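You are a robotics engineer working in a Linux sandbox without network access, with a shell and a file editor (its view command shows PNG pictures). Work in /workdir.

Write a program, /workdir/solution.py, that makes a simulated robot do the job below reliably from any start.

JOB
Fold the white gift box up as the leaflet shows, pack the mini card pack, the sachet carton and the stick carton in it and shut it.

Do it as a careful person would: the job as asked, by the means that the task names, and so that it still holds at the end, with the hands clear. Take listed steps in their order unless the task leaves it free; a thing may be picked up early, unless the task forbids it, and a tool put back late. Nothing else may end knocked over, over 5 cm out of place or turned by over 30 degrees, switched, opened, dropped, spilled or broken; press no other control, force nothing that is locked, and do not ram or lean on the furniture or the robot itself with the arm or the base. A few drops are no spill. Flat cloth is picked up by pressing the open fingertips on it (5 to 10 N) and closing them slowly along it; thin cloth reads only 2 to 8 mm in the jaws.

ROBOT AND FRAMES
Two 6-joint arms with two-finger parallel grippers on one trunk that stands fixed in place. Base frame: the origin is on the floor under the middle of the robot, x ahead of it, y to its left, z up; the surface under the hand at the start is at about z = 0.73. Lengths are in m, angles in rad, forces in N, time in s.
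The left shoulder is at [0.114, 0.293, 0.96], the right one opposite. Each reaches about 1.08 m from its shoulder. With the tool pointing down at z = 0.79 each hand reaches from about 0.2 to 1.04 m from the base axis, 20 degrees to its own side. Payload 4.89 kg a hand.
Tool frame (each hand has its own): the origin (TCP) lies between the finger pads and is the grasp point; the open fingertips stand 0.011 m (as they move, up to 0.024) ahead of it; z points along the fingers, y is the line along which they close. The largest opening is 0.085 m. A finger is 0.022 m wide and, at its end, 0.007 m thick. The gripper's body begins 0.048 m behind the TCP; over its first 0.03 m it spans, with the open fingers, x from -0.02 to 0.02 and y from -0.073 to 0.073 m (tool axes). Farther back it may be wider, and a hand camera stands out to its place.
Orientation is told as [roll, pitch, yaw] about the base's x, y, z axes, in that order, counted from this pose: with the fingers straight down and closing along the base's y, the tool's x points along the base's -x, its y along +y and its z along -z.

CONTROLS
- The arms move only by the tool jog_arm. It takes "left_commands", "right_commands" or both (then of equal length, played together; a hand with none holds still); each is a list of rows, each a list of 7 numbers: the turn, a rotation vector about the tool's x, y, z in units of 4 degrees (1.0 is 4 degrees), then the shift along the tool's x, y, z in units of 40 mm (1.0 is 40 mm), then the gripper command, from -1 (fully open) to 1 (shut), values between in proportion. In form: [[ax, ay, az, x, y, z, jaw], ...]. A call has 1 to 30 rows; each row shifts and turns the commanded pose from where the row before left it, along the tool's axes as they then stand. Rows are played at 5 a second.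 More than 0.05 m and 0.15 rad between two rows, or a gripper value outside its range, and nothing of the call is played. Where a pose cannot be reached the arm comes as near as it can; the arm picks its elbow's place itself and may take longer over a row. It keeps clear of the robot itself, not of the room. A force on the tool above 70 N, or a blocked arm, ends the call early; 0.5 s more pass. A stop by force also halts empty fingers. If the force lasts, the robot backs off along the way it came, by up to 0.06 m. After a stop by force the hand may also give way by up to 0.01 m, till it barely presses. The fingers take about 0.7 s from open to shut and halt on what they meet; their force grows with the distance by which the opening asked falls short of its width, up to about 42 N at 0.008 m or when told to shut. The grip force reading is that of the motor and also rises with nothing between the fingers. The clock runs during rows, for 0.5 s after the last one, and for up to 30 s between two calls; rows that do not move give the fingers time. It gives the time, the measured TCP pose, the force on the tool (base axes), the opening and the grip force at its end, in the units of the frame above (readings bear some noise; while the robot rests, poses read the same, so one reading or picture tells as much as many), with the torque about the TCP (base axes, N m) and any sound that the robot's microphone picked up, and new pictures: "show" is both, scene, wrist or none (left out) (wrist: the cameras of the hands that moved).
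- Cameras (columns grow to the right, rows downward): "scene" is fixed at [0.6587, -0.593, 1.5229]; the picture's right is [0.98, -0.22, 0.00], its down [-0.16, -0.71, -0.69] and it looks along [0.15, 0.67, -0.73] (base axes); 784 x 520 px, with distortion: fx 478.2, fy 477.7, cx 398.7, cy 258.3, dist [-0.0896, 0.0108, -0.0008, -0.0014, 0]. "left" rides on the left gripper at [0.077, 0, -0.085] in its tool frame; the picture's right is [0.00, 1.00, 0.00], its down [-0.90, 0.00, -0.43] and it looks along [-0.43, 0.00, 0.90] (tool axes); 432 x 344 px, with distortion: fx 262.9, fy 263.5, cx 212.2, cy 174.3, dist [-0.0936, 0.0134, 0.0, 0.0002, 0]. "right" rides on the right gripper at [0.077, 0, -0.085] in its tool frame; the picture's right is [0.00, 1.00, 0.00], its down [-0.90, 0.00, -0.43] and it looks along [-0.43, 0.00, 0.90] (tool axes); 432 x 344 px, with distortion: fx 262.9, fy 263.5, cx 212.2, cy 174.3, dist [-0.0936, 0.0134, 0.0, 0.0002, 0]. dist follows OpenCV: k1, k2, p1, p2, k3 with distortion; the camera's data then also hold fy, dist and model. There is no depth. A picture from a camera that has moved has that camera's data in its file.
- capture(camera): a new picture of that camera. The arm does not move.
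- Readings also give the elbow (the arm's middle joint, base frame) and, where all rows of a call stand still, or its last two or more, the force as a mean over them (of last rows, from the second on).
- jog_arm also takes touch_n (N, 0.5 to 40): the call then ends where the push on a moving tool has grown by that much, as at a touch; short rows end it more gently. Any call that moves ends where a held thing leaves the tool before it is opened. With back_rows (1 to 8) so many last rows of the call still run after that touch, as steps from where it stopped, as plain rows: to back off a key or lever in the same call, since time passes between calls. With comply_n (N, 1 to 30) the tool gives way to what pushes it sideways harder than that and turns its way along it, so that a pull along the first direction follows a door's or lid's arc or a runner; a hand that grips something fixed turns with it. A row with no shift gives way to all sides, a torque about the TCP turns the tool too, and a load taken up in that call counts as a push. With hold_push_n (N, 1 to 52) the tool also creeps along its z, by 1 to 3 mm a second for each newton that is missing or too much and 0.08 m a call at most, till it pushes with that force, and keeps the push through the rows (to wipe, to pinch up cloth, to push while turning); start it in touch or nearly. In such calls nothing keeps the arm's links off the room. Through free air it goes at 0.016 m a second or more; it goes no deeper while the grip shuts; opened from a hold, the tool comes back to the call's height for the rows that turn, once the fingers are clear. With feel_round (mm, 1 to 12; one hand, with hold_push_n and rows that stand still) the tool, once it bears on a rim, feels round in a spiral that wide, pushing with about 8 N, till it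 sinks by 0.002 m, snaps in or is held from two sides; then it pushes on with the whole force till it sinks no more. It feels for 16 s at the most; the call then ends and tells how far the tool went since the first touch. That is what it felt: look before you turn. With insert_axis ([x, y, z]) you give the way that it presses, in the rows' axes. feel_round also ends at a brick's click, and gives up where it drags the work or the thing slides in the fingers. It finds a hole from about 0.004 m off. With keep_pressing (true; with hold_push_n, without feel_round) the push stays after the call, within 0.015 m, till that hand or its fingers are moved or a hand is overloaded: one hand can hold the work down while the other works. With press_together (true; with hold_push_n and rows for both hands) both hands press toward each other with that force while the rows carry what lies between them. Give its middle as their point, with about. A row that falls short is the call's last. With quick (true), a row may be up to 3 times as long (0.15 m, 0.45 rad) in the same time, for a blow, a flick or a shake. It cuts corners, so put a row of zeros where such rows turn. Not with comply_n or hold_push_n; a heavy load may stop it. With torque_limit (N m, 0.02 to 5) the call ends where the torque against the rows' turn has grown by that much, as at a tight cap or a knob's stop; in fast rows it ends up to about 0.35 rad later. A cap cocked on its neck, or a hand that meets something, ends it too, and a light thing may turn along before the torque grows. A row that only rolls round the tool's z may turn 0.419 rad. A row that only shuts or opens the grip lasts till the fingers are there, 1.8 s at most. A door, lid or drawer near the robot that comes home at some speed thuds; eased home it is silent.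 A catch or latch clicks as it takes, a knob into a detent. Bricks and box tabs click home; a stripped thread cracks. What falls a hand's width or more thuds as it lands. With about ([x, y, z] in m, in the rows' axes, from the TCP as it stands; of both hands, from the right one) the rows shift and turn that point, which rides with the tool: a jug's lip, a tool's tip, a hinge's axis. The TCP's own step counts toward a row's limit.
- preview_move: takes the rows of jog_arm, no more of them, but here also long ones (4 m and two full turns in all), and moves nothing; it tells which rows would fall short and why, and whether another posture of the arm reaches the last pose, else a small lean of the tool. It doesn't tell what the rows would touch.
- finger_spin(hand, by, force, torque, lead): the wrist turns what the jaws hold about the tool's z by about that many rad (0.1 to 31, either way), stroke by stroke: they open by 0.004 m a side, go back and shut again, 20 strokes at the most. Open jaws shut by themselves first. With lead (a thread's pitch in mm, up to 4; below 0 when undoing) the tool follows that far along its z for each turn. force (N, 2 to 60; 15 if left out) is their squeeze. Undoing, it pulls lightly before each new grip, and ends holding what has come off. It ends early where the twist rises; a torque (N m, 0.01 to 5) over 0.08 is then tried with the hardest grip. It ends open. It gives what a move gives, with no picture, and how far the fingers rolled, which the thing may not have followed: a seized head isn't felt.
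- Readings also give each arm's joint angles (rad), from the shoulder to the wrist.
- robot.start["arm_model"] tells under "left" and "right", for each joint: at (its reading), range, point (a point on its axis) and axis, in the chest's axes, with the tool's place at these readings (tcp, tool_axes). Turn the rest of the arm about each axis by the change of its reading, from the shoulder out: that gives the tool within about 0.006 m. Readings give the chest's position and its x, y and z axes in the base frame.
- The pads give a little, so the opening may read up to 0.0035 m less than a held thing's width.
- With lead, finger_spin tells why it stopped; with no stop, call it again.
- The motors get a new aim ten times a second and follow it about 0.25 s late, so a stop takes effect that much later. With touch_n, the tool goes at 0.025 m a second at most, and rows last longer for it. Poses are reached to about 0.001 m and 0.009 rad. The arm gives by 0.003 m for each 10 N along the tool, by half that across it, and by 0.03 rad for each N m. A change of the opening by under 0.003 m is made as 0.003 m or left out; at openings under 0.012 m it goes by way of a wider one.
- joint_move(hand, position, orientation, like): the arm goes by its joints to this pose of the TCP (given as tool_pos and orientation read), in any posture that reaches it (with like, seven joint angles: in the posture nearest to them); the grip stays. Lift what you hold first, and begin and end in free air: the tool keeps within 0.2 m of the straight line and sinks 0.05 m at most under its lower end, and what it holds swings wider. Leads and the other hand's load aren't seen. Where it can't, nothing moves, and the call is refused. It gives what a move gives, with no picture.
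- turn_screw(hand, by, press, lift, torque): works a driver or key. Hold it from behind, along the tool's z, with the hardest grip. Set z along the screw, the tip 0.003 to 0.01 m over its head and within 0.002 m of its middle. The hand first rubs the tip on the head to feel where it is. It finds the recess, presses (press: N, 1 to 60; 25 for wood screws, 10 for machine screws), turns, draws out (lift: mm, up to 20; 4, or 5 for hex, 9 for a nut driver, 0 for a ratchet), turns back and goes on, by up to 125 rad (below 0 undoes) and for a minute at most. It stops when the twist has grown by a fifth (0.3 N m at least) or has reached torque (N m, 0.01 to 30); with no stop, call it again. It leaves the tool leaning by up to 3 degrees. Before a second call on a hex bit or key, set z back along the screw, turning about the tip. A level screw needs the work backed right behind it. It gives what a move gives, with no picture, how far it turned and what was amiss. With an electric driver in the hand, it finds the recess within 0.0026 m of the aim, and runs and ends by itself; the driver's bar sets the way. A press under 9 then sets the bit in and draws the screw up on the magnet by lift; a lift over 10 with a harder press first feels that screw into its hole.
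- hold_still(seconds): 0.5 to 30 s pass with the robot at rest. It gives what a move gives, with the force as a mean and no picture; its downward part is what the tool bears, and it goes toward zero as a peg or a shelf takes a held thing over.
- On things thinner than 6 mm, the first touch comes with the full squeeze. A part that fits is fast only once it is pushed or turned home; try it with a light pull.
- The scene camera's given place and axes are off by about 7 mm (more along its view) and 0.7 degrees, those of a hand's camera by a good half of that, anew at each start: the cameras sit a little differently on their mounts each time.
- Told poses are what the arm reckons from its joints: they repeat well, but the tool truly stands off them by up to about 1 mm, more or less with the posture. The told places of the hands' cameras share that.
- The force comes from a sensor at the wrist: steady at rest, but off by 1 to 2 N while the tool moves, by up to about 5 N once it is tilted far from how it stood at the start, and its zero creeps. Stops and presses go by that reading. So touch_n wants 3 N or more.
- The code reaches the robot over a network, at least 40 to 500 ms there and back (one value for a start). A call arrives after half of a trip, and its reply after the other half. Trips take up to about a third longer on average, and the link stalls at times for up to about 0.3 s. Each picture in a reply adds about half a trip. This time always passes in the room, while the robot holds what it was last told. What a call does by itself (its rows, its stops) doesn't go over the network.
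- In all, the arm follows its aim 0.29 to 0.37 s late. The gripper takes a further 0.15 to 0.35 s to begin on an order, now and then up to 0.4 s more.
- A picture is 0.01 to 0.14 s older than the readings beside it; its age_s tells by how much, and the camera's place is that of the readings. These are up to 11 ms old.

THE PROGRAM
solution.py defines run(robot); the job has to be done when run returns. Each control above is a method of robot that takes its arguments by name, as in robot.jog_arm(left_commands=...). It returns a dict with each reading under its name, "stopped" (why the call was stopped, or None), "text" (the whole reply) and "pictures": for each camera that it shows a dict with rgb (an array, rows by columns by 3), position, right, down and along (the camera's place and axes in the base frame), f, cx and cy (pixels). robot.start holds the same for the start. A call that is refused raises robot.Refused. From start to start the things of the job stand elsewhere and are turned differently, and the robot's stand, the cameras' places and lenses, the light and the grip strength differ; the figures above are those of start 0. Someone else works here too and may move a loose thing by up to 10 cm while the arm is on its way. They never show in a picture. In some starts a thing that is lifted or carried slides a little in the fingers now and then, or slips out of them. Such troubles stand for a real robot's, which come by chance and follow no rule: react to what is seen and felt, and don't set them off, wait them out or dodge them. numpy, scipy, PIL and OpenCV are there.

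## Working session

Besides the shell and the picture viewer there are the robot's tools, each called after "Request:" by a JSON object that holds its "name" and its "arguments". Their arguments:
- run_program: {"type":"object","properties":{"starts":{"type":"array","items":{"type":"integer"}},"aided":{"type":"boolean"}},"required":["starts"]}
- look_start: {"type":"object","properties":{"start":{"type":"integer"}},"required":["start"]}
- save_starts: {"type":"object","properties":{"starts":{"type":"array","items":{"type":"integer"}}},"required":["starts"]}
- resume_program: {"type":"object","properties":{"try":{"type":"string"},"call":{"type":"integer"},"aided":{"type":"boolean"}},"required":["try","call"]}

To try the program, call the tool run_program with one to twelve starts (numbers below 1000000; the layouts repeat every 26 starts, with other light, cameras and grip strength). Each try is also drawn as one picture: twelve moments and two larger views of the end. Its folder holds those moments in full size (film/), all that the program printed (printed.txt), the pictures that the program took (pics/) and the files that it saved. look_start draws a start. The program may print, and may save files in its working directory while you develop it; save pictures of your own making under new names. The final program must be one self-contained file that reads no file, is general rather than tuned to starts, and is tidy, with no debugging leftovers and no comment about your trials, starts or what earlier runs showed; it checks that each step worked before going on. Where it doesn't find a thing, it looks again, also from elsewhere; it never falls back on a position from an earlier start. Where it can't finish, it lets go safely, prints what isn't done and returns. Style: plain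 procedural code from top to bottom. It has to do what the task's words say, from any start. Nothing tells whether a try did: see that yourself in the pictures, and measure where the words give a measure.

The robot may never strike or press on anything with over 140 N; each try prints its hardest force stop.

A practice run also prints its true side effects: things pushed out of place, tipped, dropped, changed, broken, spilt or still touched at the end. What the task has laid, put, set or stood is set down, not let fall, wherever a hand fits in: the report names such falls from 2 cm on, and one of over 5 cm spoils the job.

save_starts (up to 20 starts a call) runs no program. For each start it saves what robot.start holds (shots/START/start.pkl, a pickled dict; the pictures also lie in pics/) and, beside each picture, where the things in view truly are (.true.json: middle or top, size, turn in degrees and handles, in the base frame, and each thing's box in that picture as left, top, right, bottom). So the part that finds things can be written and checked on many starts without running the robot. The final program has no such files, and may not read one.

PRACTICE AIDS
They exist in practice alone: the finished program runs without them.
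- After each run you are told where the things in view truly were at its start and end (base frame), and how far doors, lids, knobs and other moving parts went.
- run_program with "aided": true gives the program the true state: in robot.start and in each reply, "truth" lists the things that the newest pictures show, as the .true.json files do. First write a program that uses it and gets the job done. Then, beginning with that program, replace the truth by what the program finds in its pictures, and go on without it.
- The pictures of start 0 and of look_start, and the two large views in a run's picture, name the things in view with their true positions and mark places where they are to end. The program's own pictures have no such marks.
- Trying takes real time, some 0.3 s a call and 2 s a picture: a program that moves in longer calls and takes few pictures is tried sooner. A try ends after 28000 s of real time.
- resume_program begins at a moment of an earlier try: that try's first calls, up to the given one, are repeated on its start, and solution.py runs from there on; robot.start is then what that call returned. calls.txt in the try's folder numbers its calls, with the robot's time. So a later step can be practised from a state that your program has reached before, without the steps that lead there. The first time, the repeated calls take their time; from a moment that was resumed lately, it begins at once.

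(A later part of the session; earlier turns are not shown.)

```bash
cd /workdir; cat dev/p_fold.py
```

```text
# ---------------------------------------------------------------- folding

def flap_path(hinge, outward, length, axes, angles, depth, squeeze=0.0):
    """Fingertip waypoints that turn a flap about a level hinge through the given angles.

    The finger's face bears on the flap's edge, `depth` from its tip, until the flap
    passes the finger's own slope; from there the fingertip bears on the flap's back.
    """
    across = np.cross(outward, Z)
    along = axes[:, 2] - across * (axes[:, 2] @ across)
    along /= np.linalg.norm(along)
    face = np.cross(across, along) * np.sign(np.cross(across, along) @ (Z - outward))
    waypoints = []
    for angle, deep, extra in zip(*np.broadcast_arrays(angles, depth, squeeze)):
        cos, sin = np.cos(np.radians(angle)), np.sin(np.radians(angle))
        radial, ahead = cos * outward + sin * Z, cos * Z - sin * outward
        edge = hinge + length * radial - HALF * ahead
        if radial @ face < 0:
            point = edge + deep * along + face * (extra - bulge(axes, face))
        else:
            point = edge - deep * radial + ahead * (extra - bulge(axes, ahead))
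        waypoints.append(at(point, axes))
    return waypoints


def prise_up(hand, hinge, outward, length, axes, lift=35.0):
    """Lift a flap that lies flat on the table by pressing a fingertip against its edge."""
    half = bulge(axes, outward)
    foot = hinge * (1, 1, 0)
    go_over(hand, foot + outward * (length + half + 7) + 5 * Z, axes)
    move(hand, [at(foot + outward * (length + half + 7) - 2.5 * Z, axes)], step=4, rest=1)
    radius = length - 3
    for _ in range(5):
        move(hand, [at(foot + outward * (radius + half) - 2.5 * Z, axes)], step=3, rest=1)
        push = force(hand) @ outward
        note("edge", hand, None)
        if push > 7:
            break
        radius -= 2.5 if push < 3.5 else 1.5
    else:
        raise Unfinished("no edge was felt")
    radius += (push - 10) / 2.8
    floor = tip(hand)[2]
    path = []
    for angle in np.radians(np.linspace(lift / 17, lift, 12)):
        radial = np.cos(angle) * outward + np.sin(angle) * Z
        path.append(at(foot + radial * radius + outward * half - 1.0 * Z, axes))
    move(hand, path, rest=0)
    note("prised", hand)
    move(hand, [at(foot + outward * (radius + half + 8) + 20 * Z, axes), at(foot + outward * (radius + half + 8) + 2 * Z, axes)])
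    return hinge + outward * (radius + 4 - length)


def fold_from_table(name, hinge, outward, length, axes, goal):
    """With the right hand, prise a panel off the table, fold it past its place and hold it till the crease has set."""
    angles = np.append(np.arange(14.0, goal, 6.0), goal)
    depth = np.interp(angles, [45, 85, 130], [0.2 * length, 0.28 * length, 0.34 * length])
    if state["box"][name] < 15:
        hinge = prise_up("right", hinge, outward, length, axes)
    else:
        go_over("right", hinge + (length + 18) * outward + 4 * Z, axes)
    move("right", flap_path(hinge, outward, length, axes, angles, depth, np.interp(angles, [40, 70], [2.5, 1.0])))
    wait(6)
    note("folded", "right")
    move("right", flap_path(hinge, outward, length, axes, np.arange(goal - 15, 0.4 * goal - 15, -15.0), 0.3 * length))


def fold_from_below(hinge, length, axes, goal):
    """With the left hand, do the same with a panel that stands out over the table's edge."""
    angles = np.append(np.arange(0.0, goal, 6.0), goal)
    path = flap_path(hinge, X, length, axes, angles, 0.3 * length, np.interp(angles, [0, 6], [-6, 1.0]))
    go_over("left", fingertips(path[0]) + 32 * X, axes)
    move("left", path)
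    wait(6)
    note("folded", "left")
    move("left", flap_path(hinge, X, length, axes, np.arange(goal - 15, 0.4 * goal - 15, -15.0), 0.3 * length))


def carry_out(step, limits, y=0.0):
    """Do a step, then measure the named panels' angles; do it over, a little harder, while one is out of its limits."""
    for attempt in range(3):
        before = {name: state["box"][name] for name in limits}
        try:
            step(attempt)
            state["box"].update({name: sum(limit) / 2 for name, limit in limits.items()})
        except Unfinished as trouble:
            print("Trouble:", trouble)
            state["box"].update(before)
        clear_hands()
        locate(*limits, y=y)
        amiss = [name for name, (low, high) in limits.items() if not low <= state["box"][name] <= high]
        note("amiss", None, amiss)
        if not amiss:
            return
    raise Unfinished("not in place: " + ", ".join(amiss))


def drag_to_edge():
    """Draw the blank to the table's edge under two fingertips."""
    for _ in range(7):
        way = (choose_station(100, 0, state["box"]["yaw"]) - box_origin()) @ box_axes()
        if np.linalg.norm(way) < 18:
            return
        stroke = way * min(1.4, 240 / np.linalg.norm(way))
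        start = 70 * table_side()[1] @ box_axes() - 0.15 * stroke
        while stretch("right", to_world(start)) > 895 and start[1] < 240:
            start += 5 * Y
        go_over("right", start + 9 * Z, attitude(0), 85, height=90)
        move("right", [at(start - 2 * Z, attitude(0), 85)], step=4)
        move("right", [at(start + stroke - 2 * Z, attitude(0), 85)], step=15)
        set_box(to_world(0.66 * stroke), state["box"]["yaw"])
        locate()
    raise Unfinished("the blank could not be drawn to the table's edge")


def fold_far_side(attempt):
    travel("right", [rise("right"), at((-175, 15, 130), attitude(90))])
    pin("left", 35, -45, leaning_left(33, shoulder_side("left") - 15))
    fold_from_table("far side", np.array([-SIDE_X, 15, HALF]), -X, WALL, attitude(90, 0, 2), 157 + 5 * attempt)


def place_box(inset, leftward, yaw):
    """Pinch the far side and slide the box to a new place."""
    origin = choose_station(inset, leftward, yaw)
    axes, grip = attitude(90), np.array([-SIDE_X, 20, 38])
    for allowed in (4, 8, 8, 12):
        if np.linalg.norm(box_origin() - origin) < allowed and abs(wrap(state["box"]["yaw"] - yaw)) < allowed / 3:
            return
        go_over("right", grip, axes, 50)
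        move("right", [at(grip, axes, 25), at(grip, axes)], rest=3)
        note("pinched", "right", None)
        begin, begin_yaw, path = box_origin(), state["box"]["yaw"], []
        for share in np.linspace(0.1, 1, 10):
            set_box(begin + share * (origin - begin), begin_yaw + share * wrap(yaw - begin_yaw))
            path.append(at(grip, axes))
        move("right", path, step=20, rest=1)
        move("right", [shifted("right", 0 * X, 50)], rest=3)
        locate(y=20)
    raise Unfinished("the box could not be slid to its place")


def fold_near_side(attempt):
    pin("right", -35, 35, attitude(90))
    fold_from_below(np.array([SIDE_X, -35, HALF]), WALL, attitude(-52, -52, 42), 164 + 5 * attempt)


def fold_sides():
    drag_to_edge()
    carry_out(fold_far_side, {"far side": SIDE_LIMITS, "far front ear": (-60, 20), "far back ear": (-60, 20)})
    place_box(EDGE_INSET, 0, working_yaw())
    carry_out(fold_near_side, {"near side": SIDE_LIMITS, "near front ear": (-60, 20), "near back ear": (-60, 20)})


def fold_ear(hand, sx, sy, axes, goal):
    """Sweep an ear in by its tip with shut fingers; pushed higher up, it would dig into the wall below."""
    points = []
    for angle in np.linspace(-56, goal, 17):
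        cos, sin = np.cos(np.radians(angle)), np.sin(np.radians(angle))
        radial, ahead = np.array([-sx * sin, sy * cos, 0]), np.array([-sx * cos, -sy * sin, 0])
        overhang = max(0.0, 30 * (axes[:, 2] @ ahead) / axes[2, 2])
        reach = np.interp(angle, [45, 100], [49, 42]) * radial - ahead * (HALF + bulge(axes, ahead) + overhang)
        points.append(reach + (sx * SIDE_X, sy * EAR_Y, 26))
    go_over(hand, points[0], axes, height=90)
    if not move(hand, [at(point, axes) for point in points], touch_n=14):
        raise Unfinished("an ear stuck")
    wait(4)
    note("ear", hand)
    move(hand, [at(point, axes) for point in points[:7:-2]] + [at(points[8] + 55 * Z, axes)])


def straighten_side(hand, sx, axes):
    """Push a side upright again; it sags while its ears are folded."""
    hinge = np.array([sx * SIDE_X, -15, HALF])
    path = flap_path(hinge, sx * X, WALL, axes, [52.0, 66.0, 80.0, 99.0], 12.0)
    go_over(hand, fingertips(path[0]), axes, height=80)
    move(hand, path[1:], step=2.5, touch_n=5)
    note("straight", hand)
    move(hand, path[:1])


def fold_three_ears(attempt):
    travel("right", [rise("right"), at((-140, -110, 130), attitude(90))])
    pin("left", 28, -50, leaning_left(35), 26)
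    for name, sx, sy in (("far front ear", -1, -1), ("far back ear", -1, 1), ("near back ear", 1, 1)):
        if state["box"][name] < EAR_LIMITS[0]:
            fold_ear("right", sx, sy, attitude(90 + 45 * sx * sy), 160 + 4 * attempt)
    straighten_side("right", -1, attitude(90))


def fold_last_ear(attempt):
    pin("right", -30, 40, attitude(90, 150, 8), 26)
    if state["box"]["near side"] < 72:
        straighten_side("left", 1, attitude(-50, -50, 45))
    if state["box"]["near front ear"] < EAR_LIMITS[0]:
        fold_ear("left", 1, -1, attitude(shoulder_side("left") + 165, -70, 28), 158 + 4 * attempt)
    straighten_side("left", 1, attitude(-50, -50, 45))


def fold_ears():
    """The right hand cannot work close to its shoulder, so the box may have to go farther in for a while."""
    cramped = 305 - stretch("right", to_world((150, 100, 0)))
    if cramped > 0:
        place_box(EDGE_INSET + 10 + cramped, 0, working_yaw())
    carry_out(fold_three_ears, {"near side": (60, 100), "far side": SIDE_LIMITS, "far front ear": EAR_LIMITS,
                                "far back ear": EAR_LIMITS, "near back ear": EAR_LIMITS})
    if cramped > 0:
        place_box(EDGE_INSET, 0, working_yaw())
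    carry_out(fold_last_ear, {"near side": SIDE_LIMITS, "near front ear": EAR_LIMITS})


def lift_from_below(points, axes):
    """Slip the left fingertips under a panel beside the table's edge, raise it through the points and let it back."""
    go_over("left", points[0] + (48, 0, -8), axes, height=90)
    if not move("left", [at(points[0] - 8 * Z, axes)], step=5, touch_n=8):
        move("left", [shifted("left", 50 * X)])
        raise Unfinished("the fingers did not get under the card")
    move("left", [at(point, axes) for point in points], rest=8)
    note("lifted", "left")
    move("left", [at(point, axes) for point in points[:3:-2]] + [at(points[4] + 50 * X, axes)])


def raise_front():
    axes = attitude(-25, -25, 50)
    hinge = np.array([0, -WALL_Y, HALF])
    points = []
    for angle in np.radians(np.arange(0, 91, 7.5)):
        radial, ahead = np.cos(angle) * -Y + np.sin(angle) * Z, np.cos(angle) * Z + np.sin(angle) * Y
        under = 15 * np.cos(angle) + HALF + bulge(axes, ahead)
        points.append(hinge + 88 * X + np.interp(angle, [0, 1.57], [85, 48]) * radial - under * ahead)
    lift_from_below(points, axes)


def straddle(outer, inner, lean=21.0):
    """Tip middle, axes and opening that put the left fingertips on two (y, z) points."""
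    span = np.subtract(inner, outer)
    pitch = np.degrees(np.arctan2(span[1], span[0]))
    middle = np.append(30.0, np.add(inner, outer) / 2) + turn(X, pitch) @ Z * 11 * np.sin(np.radians(lean))
    return middle, turn(X, pitch) @ attitude(0, 0, lean), float(np.linalg.norm(span))


def roll_front():
    path = []
    for angle in np.arange(0.0, 181.0, 7.5):
        half, full = np.radians(angle / 2), np.radians(angle)
        radial = np.array([np.sin(full), np.cos(full)])
        reach = np.interp(angle, [90, 135, 150], [41, 52, 64])
        inner = (np.array([-WALL_Y, WALL + HALF]) + STRIP * np.array([np.sin(half), np.cos(half)])
                 + (min(reach, INNER), reach) * radial + HALF * np.array([-radial[1], radial[0]]))
        inner[1] = max(inner[1], np.interp(angle, [160, 180], [5.5, 8.5]))
        outer = np.array([min(-WALL_Y - HALF, inner[0] - np.interp(angle, [0, 45, 90], [38, 33, 0])), 0.0])
        outer[1] = inner[1] - (inner[0] - outer[0]) * np.tan(np.radians(np.interp(angle, [0, 45, 90, 130], [55, 55, 22, 0])))
        path.append(straddle(outer, inner))
    first, axes, gap = path[0]
    start = first + (0, -92, -34)
    travel("left", [at(start + (90, -10, 10), axes, gap), at(start, axes, gap)])
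    move("left", [at(first + (0, -45, -8), axes, gap), at(first, axes, gap)], step=10, rest=1)
    move("left", [at(*pose) for pose in path[1:17]], step=5, rest=1)
    move("left", [at(*pose) for pose in path[17:23]], step=2.5, rest=1)
    middle, axes, gap = path[-1]
    move("left", [at(middle, axes, 0)], step=2, rest=2)
    note("pinch", "left")
    move("left", [at(middle, axes, 40)], rest=3)


def seat_tabs():
    """Press the wall's top down so that the tabs go right into their slots."""
    axes = attitude(0, 0, 15)
    top = np.array([25, -WALL_Y + 5, WALL + 2 * HALF + bulge(axes, Z)])
    travel("left", [rise("left", 85), at(top + 12 * Z, axes)])
    move("left", [at(top - 7 * Z, axes)], step=4)
    move("left", [shifted("left", 0 * Z)], rest=8, hold_push_n=26)
    note("seat", "left")
    if force("left")[2] < 12 or abs(tip("left")[2] - top[2]) > 5:
        raise Unfinished("the front wall does not stand firm")


def lock_front(attempt):
    pin("right", -30, 40, attitude(90, 150, 8), 26)
    raise_front()
    roll_front()
    seat_tabs()
    state["box"].update({"wall top": 86.0, "inner wall": 94.0})


def fold_front():
    carry_out(lock_front, {"front wall": (85, 95)})
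```

```bash
cd /workdir; cat dev/p_see.py
```

```text
# ---------------------------------------------------------------- the box as a model

def blank_panels():
    """Each panel's parent and flat outline, counterclockwise; its crease joins the last corner to the first."""
    def across(*half):
        return [*half, *[(-x, y) for x, y in half[::-1]]]

    panels = {
        "base": (None, across((SIDE_X, -WALL_Y), (SIDE_X, WALL_Y))),
        "front wall": ("base", across((-102.5, -WALL_Y), (-102.5, -LID_Y))),
        "wall top": ("front wall", across((-98.5, -LID_Y), (-98.5, -LID_Y - STRIP))),
        "inner wall": ("wall top", across((-98.5, -LID_Y - STRIP), (-95.5, -201.6))),
        "back wall": ("base", across((102.5, WALL_Y), (102.5, LID_Y))),
        "lid": ("back wall", across((WING_X, LID_Y), (WING_X, FLAP_Y))),
        "flap": ("lid", across((93.5, FLAP_Y), (80.5, FLAP_Y + FLAP)))}
    ear = [(157.5, EAR_Y), (157.5, 118), (147, 137.3), (104.5, 137.3), (104.5, EAR_Y)]
    wing = [(WING_X, 146), (104, 147), (116, 154), (130, 171), (WING_X + WING, 200), (WING_X + WING, 266), (WING_X, 285)]
    for name, sx in (("near", 1), ("far", -1)):
        side = [(SIDE_X, -EAR_Y), (SIDE_X + WALL, -EAR_Y), (SIDE_X + WALL, EAR_Y), (SIDE_X, EAR_Y)]
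        panels[name + " side"] = "base", [(sx * x, y) for x, y in side[::sx]]
        panels[name + " wing"] = "lid", [(sx * x, y) for x, y in wing[::sx]]
        for end, sy in (("front", -1), ("back", 1)):
            panels[f"{name} {end} ear"] = name + " side", [(sx * x, sy * y) for x, y in ear[::sx * sy]]
    return {name: (parent, np.array([(x, y, HALF) for x, y in outline])) for name, (parent, outline) in panels.items()}


PANELS = blank_panels()
# Panels with few edges of their own are judged by those that they carry too.
WITNESSES = {"front wall": ["front wall", "wall top", "inner wall"], "lid": ["lid", "near wing", "far wing", "flap"],
             "back wall": ["back wall", "lid", "near wing", "far wing", "flap"]}
POSE_DOUBTS = {"x": 20.0, "y": 20.0, "yaw": 5.0}


def panel_frames(model):
    """The turn and shift that take each panel from the flat blank to its place in the base frame."""
    frames = {"base": (turn(Z, model["yaw"]), np.array([model["x"], model["y"], TABLE_Z]))}
    for name, (parent, outline) in list(PANELS.items())[1:]:
        crease = outline[0] - outline[-1]
        fold = turn(crease / np.linalg.norm(crease), model[name])
        axes, shift = frames[parent]
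        frames[name] = axes @ fold, axes @ (outline[0] - fold @ outline[0]) + shift
    return frames


def first_panel(frames, eye, points):
    """Along the sight line to each point, the share of the way at which it first meets a panel."""
    first = np.full(len(points), np.inf)
    for name, (axes, shift) in frames.items():
        start, way = (eye - shift) @ axes, (points - eye) @ axes
        share = (HALF - start[2]) / np.where(np.abs(way[:, 2]) < 1e-6, 1e-6, way[:, 2])
        outline = PANELS[name][1]
        inward = np.cross(Z, np.roll(outline, -1, 0) - outline)
        inside = ((start + share[:, None] * way) @ inward.T > np.sum(outline * inward, 1)).all(1)
        first = np.where(inside & (share > 0), np.minimum(first, share), first)
    return first


def outline_marks():
    """Points along each panel's outline: panel, flat place, way out of the panel, and whether it is on a crease."""
    marks = []
    for name, (_, outline) in PANELS.items():
        for first, second in zip(outline, np.roll(outline, -1, 0)):
            length = np.linalg.norm(second - first)
            along = (second - first) / length
            marks += [(name, first + step * along, np.cross(along, Z)) for step in np.arange(5.0, length - 3, 7.0)]
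    names, spots, outward = map(np.array, zip(*marks))
    flat = dict.fromkeys(PANELS, (np.eye(3), 0 * Z))
    return names, spots, outward, first_panel(flat, 1e6 * Z, spots + 2 * outward) < 2


MARKS = outline_marks()
PANEL_OF_MARK = [list(PANELS).index(name) for name in MARKS[0]]


def place_marks(frames, names, spots):
    points = np.zeros(spots.shape)
    for name, (axes, shift) in frames.items():
        mine = names == name
        points[..., mine, :] = spots[..., mine, :] @ axes.T + shift
    return points


def edge_marks(view, model):
    """The marks that a camera can see: on the box's silhouette, or on a brown cut edge that faces it."""
    frames, eye = panel_frames(model), camera_pose(view, model)[0]
    names, spots, outward, creased = MARKS
    sight = np.array([(eye - frames[name][1]) @ frames[name][0] for name in PANELS])[PANEL_OF_MARK] - spots
    sight /= np.linalg.norm(sight, axis=1, keepdims=True)
    cut = ~creased & (np.sum(sight * outward, 1) > 0.6)
    spots = spots + np.outer(np.sign(sight[:, 2]) * ~cut, HALF * Z)
    points = place_marks(frames, names, np.array([spots, spots + 5 * outward, spots - 4 * outward]))
    shares = first_panel(frames, eye, points.reshape(-1, 3)).reshape(3, -1)
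    free = (shares.min(0) > 0.993) & (shares[1] > np.where(creased, 2, 1.04)) & (np.abs(sight[:, 2]) > 0.15)
    broadside = np.abs(np.sum(sight * np.cross(outward, Z), 1)) < 0.8
    shown = np.where(cut, shares[0] > 0.993, free) & broadside & in_sight(view, project(view, points[0], model))
    return names[shown], spots[shown], outward[shown], cut[shown]


# ---------------------------------------------------------------- seeing

def as_view(camera, picture):
    rgb = picture["rgb"].astype(np.float32)
    shades = cv2.GaussianBlur(np.dstack([rgb[..., 2] - 0.35 * rgb[..., 0], rgb[..., 2]]), (0, 0), 0.6)
    return {"camera": camera, "rgb": rgb, "shades": shades, "white": np.percentile(shades[..., 0], 95),
            "place": 1000 * np.array(picture["position"]),
            "axes": np.array([picture["right"], picture["down"], picture["along"]]),
            "focal": np.array([picture["f"], picture["fy"]]), "centre": np.array([picture["cx"], picture["cy"]]),
            "dist": picture["dist"]}


def snap(camera):
    return as_view(camera, state["robot"].capture(camera=camera)["pictures"][camera])


def camera_pose(view, model):
    """The told place and axes of a camera, corrected by how it sits on its mount."""
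    error = np.array([model.get((view["camera"], k), 0.0) for k in range(6)])
    return view["place"] + error[:3] @ view["axes"], turn(error[3:], 1) @ view["axes"]


def project(view, points, model=None):
    place, axes = camera_pose(view, model or state["box"])
    local = (points - place) @ axes.T
    depth = np.maximum(local[..., 2], 1.0)
    x, y = local[..., 0] / depth, local[..., 1] / depth
    k1, k2, p1, p2, k3 = view["dist"]
    square = x * x + y * y
    scale = 1 + square * (k1 + square * (k2 + square * k3))
    bent = np.stack([x * scale + 2 * p1 * x * y + p2 * (square + 2 * x * x),
                     y * scale + 2 * p2 * x * y + p1 * (square + 2 * y * y)], -1)
    return np.clip(bent * view["focal"] + view["centre"], -1e4, 1e4)


def in_sight(view, pixels):
    """Inside the picture and clear of the open fingers."""
    inside = np.all((pixels > 3) & (pixels < np.array(view["rgb"].shape[1::-1]) - 4), -1)
    x, y = np.moveaxis((pixels - view["centre"]) / view["focal"], -1, 0)
    return inside & ((view["camera"] == "scene") | (y < 0.13) | (np.abs(x) < 0.28))


def sample(image, pixels):
    pixels = pixels.astype(np.float32)
    return cv2.remap(image, pixels[..., 0], pixels[..., 1], cv2.INTER_LINEAR, borderMode=cv2.BORDER_REPLICATE)


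def find_edges(view, model, span):
    """Search across each visible edge of the model for the end of the white card or the dark line of a cut."""
    names, spots, outward, cut = edge_marks(view, model)
    if len(names) == 0:
        return names, spots, np.zeros((0, 2)), np.zeros((0, 2)), np.zeros(0), np.zeros(0)
    steps = np.array([0 * outward, np.cross(outward, Z), outward])
    pixels, ahead, beyond = project(view, place_marks(panel_frames(model), names, spots + steps), model)
    along = (ahead - pixels) / (np.linalg.norm(ahead - pixels, axis=1, keepdims=True) + 1e-9)
    normal = along[:, ::-1] * (1, -1)
    normal *= np.where(np.sum((beyond - pixels) * normal, 1) < 0, -1, 1)[:, None]
    steps = np.arange(-span - 3.5, span + 3.6, 0.5)
    line = pixels[:, None] + steps[:, None] * normal[:, None]
    card, blue = np.moveaxis(sum(sample(view["shades"], line + side * along[:, None]) for side in (-2, 0, 2)) / 3, 2, 0)
    valley = np.sqrt(np.maximum(blue[:, :-12] - blue[:, 6:-6], 0) * np.maximum(blue[:, 12:] - blue[:, 6:-6], 0))
    drop, steps = np.where(cut[:, None], 0.4 * valley, card[:, 4:-8] - card[:, 8:-4]), steps[6:-6]
    best = 1 + np.argmax((drop * np.exp(-0.7 * (steps / span) ** 2))[:, 1:-1], 1)
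    before, peak, after = (drop[np.arange(len(best)), best + k] for k in (-1, 0, 1))
    offset = steps[best] + 0.25 * np.clip((after - before) / np.maximum(2 * peak - before - after, 1e-6), -2, 2)
    return names, spots, pixels, normal, offset, np.clip(peak / (0.07 * view["white"]) - 0.5, 0, 1)


def agreement(view, model, panels=tuple(PANELS), slack=1.5):
    """How many edge points of the named panels the picture bears out, and how many it should show."""
    names, _, _, _, offset, clear = find_edges(view, model, 2 * slack)
    named = np.isin(names, panels)
    return float(np.sum(named * clear * np.exp(-(offset / slack) ** 4))), int(named.sum())


def fit(views, model, doubts, spans=(12, 8, 5, 3, 2.5)):
    """Adjust the model's values named in `doubts`, each within about its doubt, to the edges seen."""
    keys, scale = list(doubts), np.array(list(doubts.values()), float)
    first = np.array([model.get(key, 0.0) for key in keys])
    change = np.zeros(len(keys))

    def changed(amounts):
        return {**model, **dict(zip(keys, first + amounts * scale))}

    for span in spans:
        slopes, misses, weights = [], [], []
        for view in views:
            names, spots, pixels, normal, offset, clear = find_edges(view, changed(change), span)
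            nudged = (changed(change + 0.01 * step) for step in np.eye(len(keys)))
            shifts = [project(view, place_marks(panel_frames(other), names, spots), other) - pixels for other in nudged]
            slopes.append(100 * np.sum(shifts * normal, 2).T)
            misses.append(offset), weights.append(clear)
        slopes, misses, weights = map(np.concatenate, (slopes, misses, weights))
        step = np.zeros(len(keys))
        for spread in np.geomspace(span, span / 5, 6):
            weighted = slopes.T * weights / (1 + ((misses - slopes @ step) / spread) ** 2) ** 2
            step = np.linalg.solve(weighted @ slopes + np.eye(len(keys)), weighted @ misses - change)
        change += step
    return changed(change)


def table_plan(view, middle, direction, half_sizes, cell, height=0.0):
    """The picture laid flat on a level plane; rows run along `direction`. Unseen cells are black."""
    rows, columns = (np.arange(-half, half + cell / 2, cell) for half in half_sizes)
    points = middle * (1, 1, 0) + rows[:, None, None] * unit(direction) + columns[:, None] * unit(direction + 90)
    points[..., 2] = TABLE_Z + height
    pixels = project(view, points)
    return sample(view["rgb"], pixels) * in_sight(view, pixels)[..., None], points


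def warmth(rgb):
    """High on wood, low on card, floor and walls."""
    return (rgb[..., 0] - rgb[..., 2]) / (rgb[..., 0] + rgb[..., 2] + 10)


def search_box(view, middle, reach, yaws):
    """Where the box's outline, pale inside and wood around, matches the picture best."""
    cell, half = 4.0, 90
    rgb, points = table_plan(view, middle, 0, (reach + 300, reach + 300), cell)
    lit = (rgb.min(2) > 0.25 * np.percentile(view["rgb"], 95)) & (np.abs(warmth(rgb)) < 0.5)
    if lit.sum() < 500:
        return state["box"]
    tone = np.clip((warmth(rgb) - np.median(warmth(rgb)[lit])) / 0.15, -1, 1) * lit
    best = -np.inf, None
    for yaw in yaws:
        shape = np.zeros((2 * half + 1, 2 * half + 1), np.uint8)
        for name, (axes, _) in (frames := panel_frames({**state["box"], "x": 0.0, "y": 0.0, "yaw": yaw})).items():
            corners = (PANELS[name][1] @ axes.T + frames[name][1])[:, 1::-1] / cell + half
            cv2.fillConvexPoly(shape, np.round(corners).astype(np.int32), 1)
        ring = cv2.dilate(shape, np.ones((9, 9), np.uint8)) - shape
        rim = shape - cv2.erode(shape, np.ones((9, 9), np.uint8))
        kernel = ring / ring.sum() - 0.7 * rim / rim.sum() - 0.3 * shape / shape.sum()
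        score = cv2.filter2D(tone.astype(np.float32), -1, kernel, borderType=cv2.BORDER_CONSTANT)
        score[np.linalg.norm((points - middle)[..., :2], axis=-1) > reach] = -1
        if score.max() > best[0]:
            x, y, _ = points.reshape(-1, 3)[score.argmax()]
            best = score.max(), {**state["box"], "x": x, "y": y, "yaw": float(yaw)}
    return best[1]


def tint_of(rgb):
    level = np.log(rgb + 6)
    return level[..., ::2] - level[..., 1:2]


def learn_white(view):
    """Take a camera's colour cast from the bare floor of the box."""
    rgb, _ = table_plan(view, box_origin(), 0, (60, 60), 4.0)
    seen = rgb[rgb.min(2) > 50]
    state["white"][view["camera"]] = np.median(tint_of(seen), 0) if len(seen) > 50 else np.zeros(2)


def coloured(view, rgb, name, palest=0.5):
    """The cells that have the hue of the named thing, with at least the share `palest` of its strength."""
    colours = np.array(list(TINTS.values()))
    along = (tint_of(rgb) - state["white"][view["camera"]]) @ colours.T / np.linalg.norm(colours, axis=1)
    mine = (along.argmax(-1) == list(TINTS).index(name)) & (along.max(-1) > palest * np.linalg.norm(TINTS[name]))
    return (mine & (rgb.max(-1) > 28)).astype(np.uint8)


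def corners_of(name, yaw):
    return np.array([(sx, sy, 0) for sx in (-0.5, 0.5) for sy in (-0.5, 0.5)]) * (*SIZES[name], 0) @ turn(Z, yaw).T


def fit_item(view, name, spots):
    """Middle and heading of an item whose silhouette encloses the spots, and how badly it fits them."""
    eye = camera_pose(view, state["box"])[0]
    ways = np.array([unit(degrees)[:2] for degrees in range(0, 360, 15)])
    extent = np.percentile(spots @ ways.T, 99.9, axis=0)
    shrink = (eye[2] - TABLE_Z - ITEM_TOP) / (eye[2] - TABLE_Z - ITEM_TOP + ITEM_HEIGHT)

    def misses(pose):
        top = corners_of(name, pose[2])[:, :2] + pose[:2]
        outline = np.vstack([top, eye[:2] + shrink * (top - eye[:2])])
        return (outline @ ways.T).max(0) - 1.5 - extent

    centre, sides, angle = cv2.minAreaRect(spots.astype(np.float32))
    result = least_squares(misses, [*centre, angle + 90 * (sides[0] < sides[1])], loss="soft_l1")
    return np.array([*result.x[:2], TABLE_Z]), result.x[2], np.abs(result.fun).mean()


def find_item(view, name, middle, reach):
    """The best fit of an item within reach of `middle`, or None. From close by it may be pale with glare."""
    cell, area = 1.0 if reach < 300 else 2.0, np.prod(SIZES[name])
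    rgb, points = table_plan(view, middle, 0, (reach, reach), cell, ITEM_TOP)
    nearness = np.exp(-np.sum((points - middle)[..., :2] ** 2, -1) / (0.7 * reach) ** 2)
    fits = []
    for palest in (0.5, 0.35, 0.22) if reach < 300 else (0.5,):
        mask = coloured(view, rgb, name, palest)
        _, labels, sizes, _ = cv2.connectedComponentsWithStats(mask)
        mask *= sizes[labels, cv2.CC_STAT_AREA] * cell ** 2 < 2.5 * area
        solid = cv2.morphologyEx(mask, cv2.MORPH_OPEN, np.ones((3, 3), np.uint8))
        _, labels = cv2.connectedComponents(cv2.dilate(solid, np.ones((int(16 / cell),) * 2, np.uint8)))
        patch = labels == np.bincount(labels[solid > 0], nearness[solid > 0], minlength=1).argmax()
        if np.sum(solid[patch]) * cell ** 2 > 0.1 * area:
            fits.append(fit_item(view, name, points[patch & (mask > 0)][:, :2]))
    found = min(fits, key=lambda one: one[2], default=None)
    note("item", None, (name, found, view))
    return found


def find_table_edge(views):
    """Heading into the table and the distance of its near edge from the robot's axis."""
    views = [view for view in views if view["camera"] != "scene"]
    middle, best = box_origin(), None
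    directions = state["box"]["yaw"] + 180 + np.arange(-45.0, 45.1, 1.5)
    for cell in (4.0, 1.0):
        best = (-np.inf,)
        for direction in directions:
            drops = 0.0
            for view in views:
                rgb, points = table_plan(view, middle - 200 * unit(direction), direction, (160, 420), cell)
                seen = rgb.min(2) > 20
                wood = np.clip(warmth(rgb) - np.percentile(warmth(view["rgb"]), 10), 0, 0.15)
                gap = max(2, int(4 / cell))
                inside = points[gap // 2:-gap // 2, 0] @ unit(direction) < view["place"] @ unit(direction)
                drops = drops + inside * np.maximum((wood[gap:] - wood[:-gap]) * seen[gap:] * seen[:-gap], 0).sum(1) * cell
            if drops.max() > best[0]:
                best = drops.max(), direction, points[drops.argmax() + gap // 2, 0] @ unit(direction)
        directions = best[1] + np.arange(-1.2, 1.3, 0.2)
    note("edge", None, best)
    if best[0] < 15:
        raise Unfinished("the table's edge was not found")
    return wrap(best[1]), best[2]


def find_tray(views):
    """Points of the tray, as far as the pictures show it near the box."""
    found = []
    for view in views:
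        rgb, points = table_plan(view, box_origin(), 0, (520, 520), 4.0, 8.0)
        found.append(points[cv2.morphologyEx(coloured(view, rgb, "tray"), cv2.MORPH_OPEN, np.ones((3, 3), np.uint8)) > 0])
    return np.unique(np.concatenate(found), axis=0)


def look(hand, x, y, camera=0.0, height=230.0, lean=0.0):
    """Take a hand's picture from over a point of the box frame, or from as near to it as the arm reaches."""
    axes = attitude(camera, camera + 180, lean)
    wrist = to_world((x, y, 0) - 253 * axes[:, 2])
    excess = max(0.0, 1 - np.interp(height, [130, 300], [890, 825]) / stretch(hand, wrist))
    go_over(hand, (x, y, height) + excess * (ARM_BASE[hand] - wrist) @ box_axes() * (1, 1, 0), axes, 85)
    return snap(hand)


def mount_doubts(camera):
    share = 2.0 if camera == "scene" else 1.0
    return {(camera, k): share * (4.0 if k < 3 else 0.5) for k in range(6)}


def share_seen(view, model):
    found, expected = agreement(view, model)
    return found / max(expected, 50)


def table_side():
    """Direction from the robot into the table, and the one along its edge to the right."""
    return unit(state["table"][0]), unit(state["table"][0] - 90)


def working_yaw():
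    """Square to the table's edge, or with the lid turned away where it would come too near the right shoulder."""
    room = state["table"][1] - ARM_BASE["right"] @ table_side()[0]
    return state["table"][0] + 180 + np.interp(room, [280, 420], [16, 0])


def near_tray(origin, yaw):
    """Whether the box, folded as far as it is, would come near the tray at this place."""
    frames = panel_frames({**state["box"], "x": origin[0], "y": origin[1], "yaw": yaw})
    corners = np.vstack([PANELS[name][1] @ axes.T + shift for name, (axes, shift) in frames.items()])
    hull = cv2.convexHull(corners[:, :2].astype(np.float32))
    return sum(cv2.pointPolygonTest(hull, (x, y), True) > -18 for x, y, _ in state["tray"]) > 3


def choose_station(inset, leftward, yaw):
    """A place `inset` from the table's edge that both arms reach well and where the box stays clear of the tray."""
    inward, rightward = table_side()
    for along in np.arange(np.interp(state["table"][0], [-45, 0], [-150, 120]) - leftward, 200, 8.0):
        station = (state["table"][1] + inset) * inward + along * rightward + TABLE_Z * Z
        if not near_tray(station, yaw) and not near_tray(0.7 * station + 0.3 * box_origin(), state["box"]["yaw"]):
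            break
    note("station", None, [inset, along])
    return station


def survey():
    """Find the blank, the table's edge and the tray, and learn how the cameras sit on their mounts."""
    state["box"] = dict.fromkeys(["x", "y", "yaw", *PANELS], 0.0)
    state["white"] = {}
    views = [as_view(camera, state["reply"]["pictures"][camera]) for camera in ("scene", "right")]
    for attempt in range(3):
        guesses = [search_box(view, 650 * X, 800, range(0, 360, 5)) for view in views]
        guesses = [fit([view], guess, {**POSE_DOUBTS, **mount_doubts(view["camera"])}) for view, guess in zip(views, guesses)]
        shares = [share_seen(view, guess) for view, guess in zip(views, guesses)]
        note("first", None, shares)
        if max(shares) > 0.55:
            break
        place = np.array([560.0, -420.0 * attempt, TABLE_Z + 380])
        travel("right", [(place, attitude(180 - 25 * attempt), 85)])
        views = [snap("scene"), snap("right")]
    else:
        raise Unfinished("the blank was not found")
    state["box"].update({key: guesses[np.argmax(shares)][key] for key in POSE_DOUBTS})
    overview = views[0]
    for attempt in range(2):
        side = shoulder_side("right")
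        views = [look("right", 40, 215, side - 100, 200), look("right", 60, 70, side - 20), look("right", 50, -110, side + 70, 200)]
        views.append(snap("scene"))
        state["box"] = search_box(views[1], box_origin(), 130, state["box"]["yaw"] + np.arange(-30, 31, 3))
        state["box"] = fit(views, state["box"], {**POSE_DOUBTS, **mount_doubts("right"), **mount_doubts("scene")}, (14, 12, 8, 5, 3, 2.5))
        note("survey", None, views)
        if min(share_seen(view, state["box"]) for view in views[:3]) > 0.6:
            break
    else:
        raise Unfinished("the blank could not be measured")
    learn_white(views[1])
    learn_white(overview)
    state["table"] = find_table_edge(views)
    state["tray"] = find_tray(views)


def fit_folds(view, model, panels):
    """Fit the box's place and its folds; the named panels may stand at any angle."""
    model = fit([view], model, POSE_DOUBTS)
    for name in panels:
        scores = {}
        for angle in np.arange(-51.0 if name.endswith(" ear") else 0.0, 118.0, 3.0):
            found, expected = agreement(view, {**model, name: angle}, WITNESSES.get(name, [name]), 2.0)
            scores[angle] = 1.5 * found - 0.5 * expected - 0.02 * abs(angle - model[name])
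        model = fit([view], {**model, name: max(scores, key=scores.get)}, {name: 4.0}, (3, 2.5))
    folds = {name: 4.0 for name in PANELS if abs(model[name]) > 3 and name not in ("wall top", "inner wall")}
    return fit([view], model, {**POSE_DOUBTS, **folds}, (6, 4, 3, 2.5))


def locate(*panels, y=60.0, hand="right"):
    """Measure where the box is and how its panels stand, from elsewhere too if need be."""
    for x, side, camera in ((-45, 0, 0), (-10, -40, 60), (-20, 30, -40)):
        view = look(hand, x, y + side, camera, 250, 15)
        model = fit_folds(view, state["box"], panels)
        if share_seen(view, model) < 0.65:
            found = search_box(view, box_origin(), 160, state["box"]["yaw"] + np.arange(-45, 46, 3))
            model = max(model, fit_folds(view, found, panels), key=lambda other: share_seen(view, other))
        note("fit", None, (view, panels, model))
        if share_seen(view, model) > 0.55:
            state["box"] = model
            return view
    raise Unfinished("the box was not found again")
```

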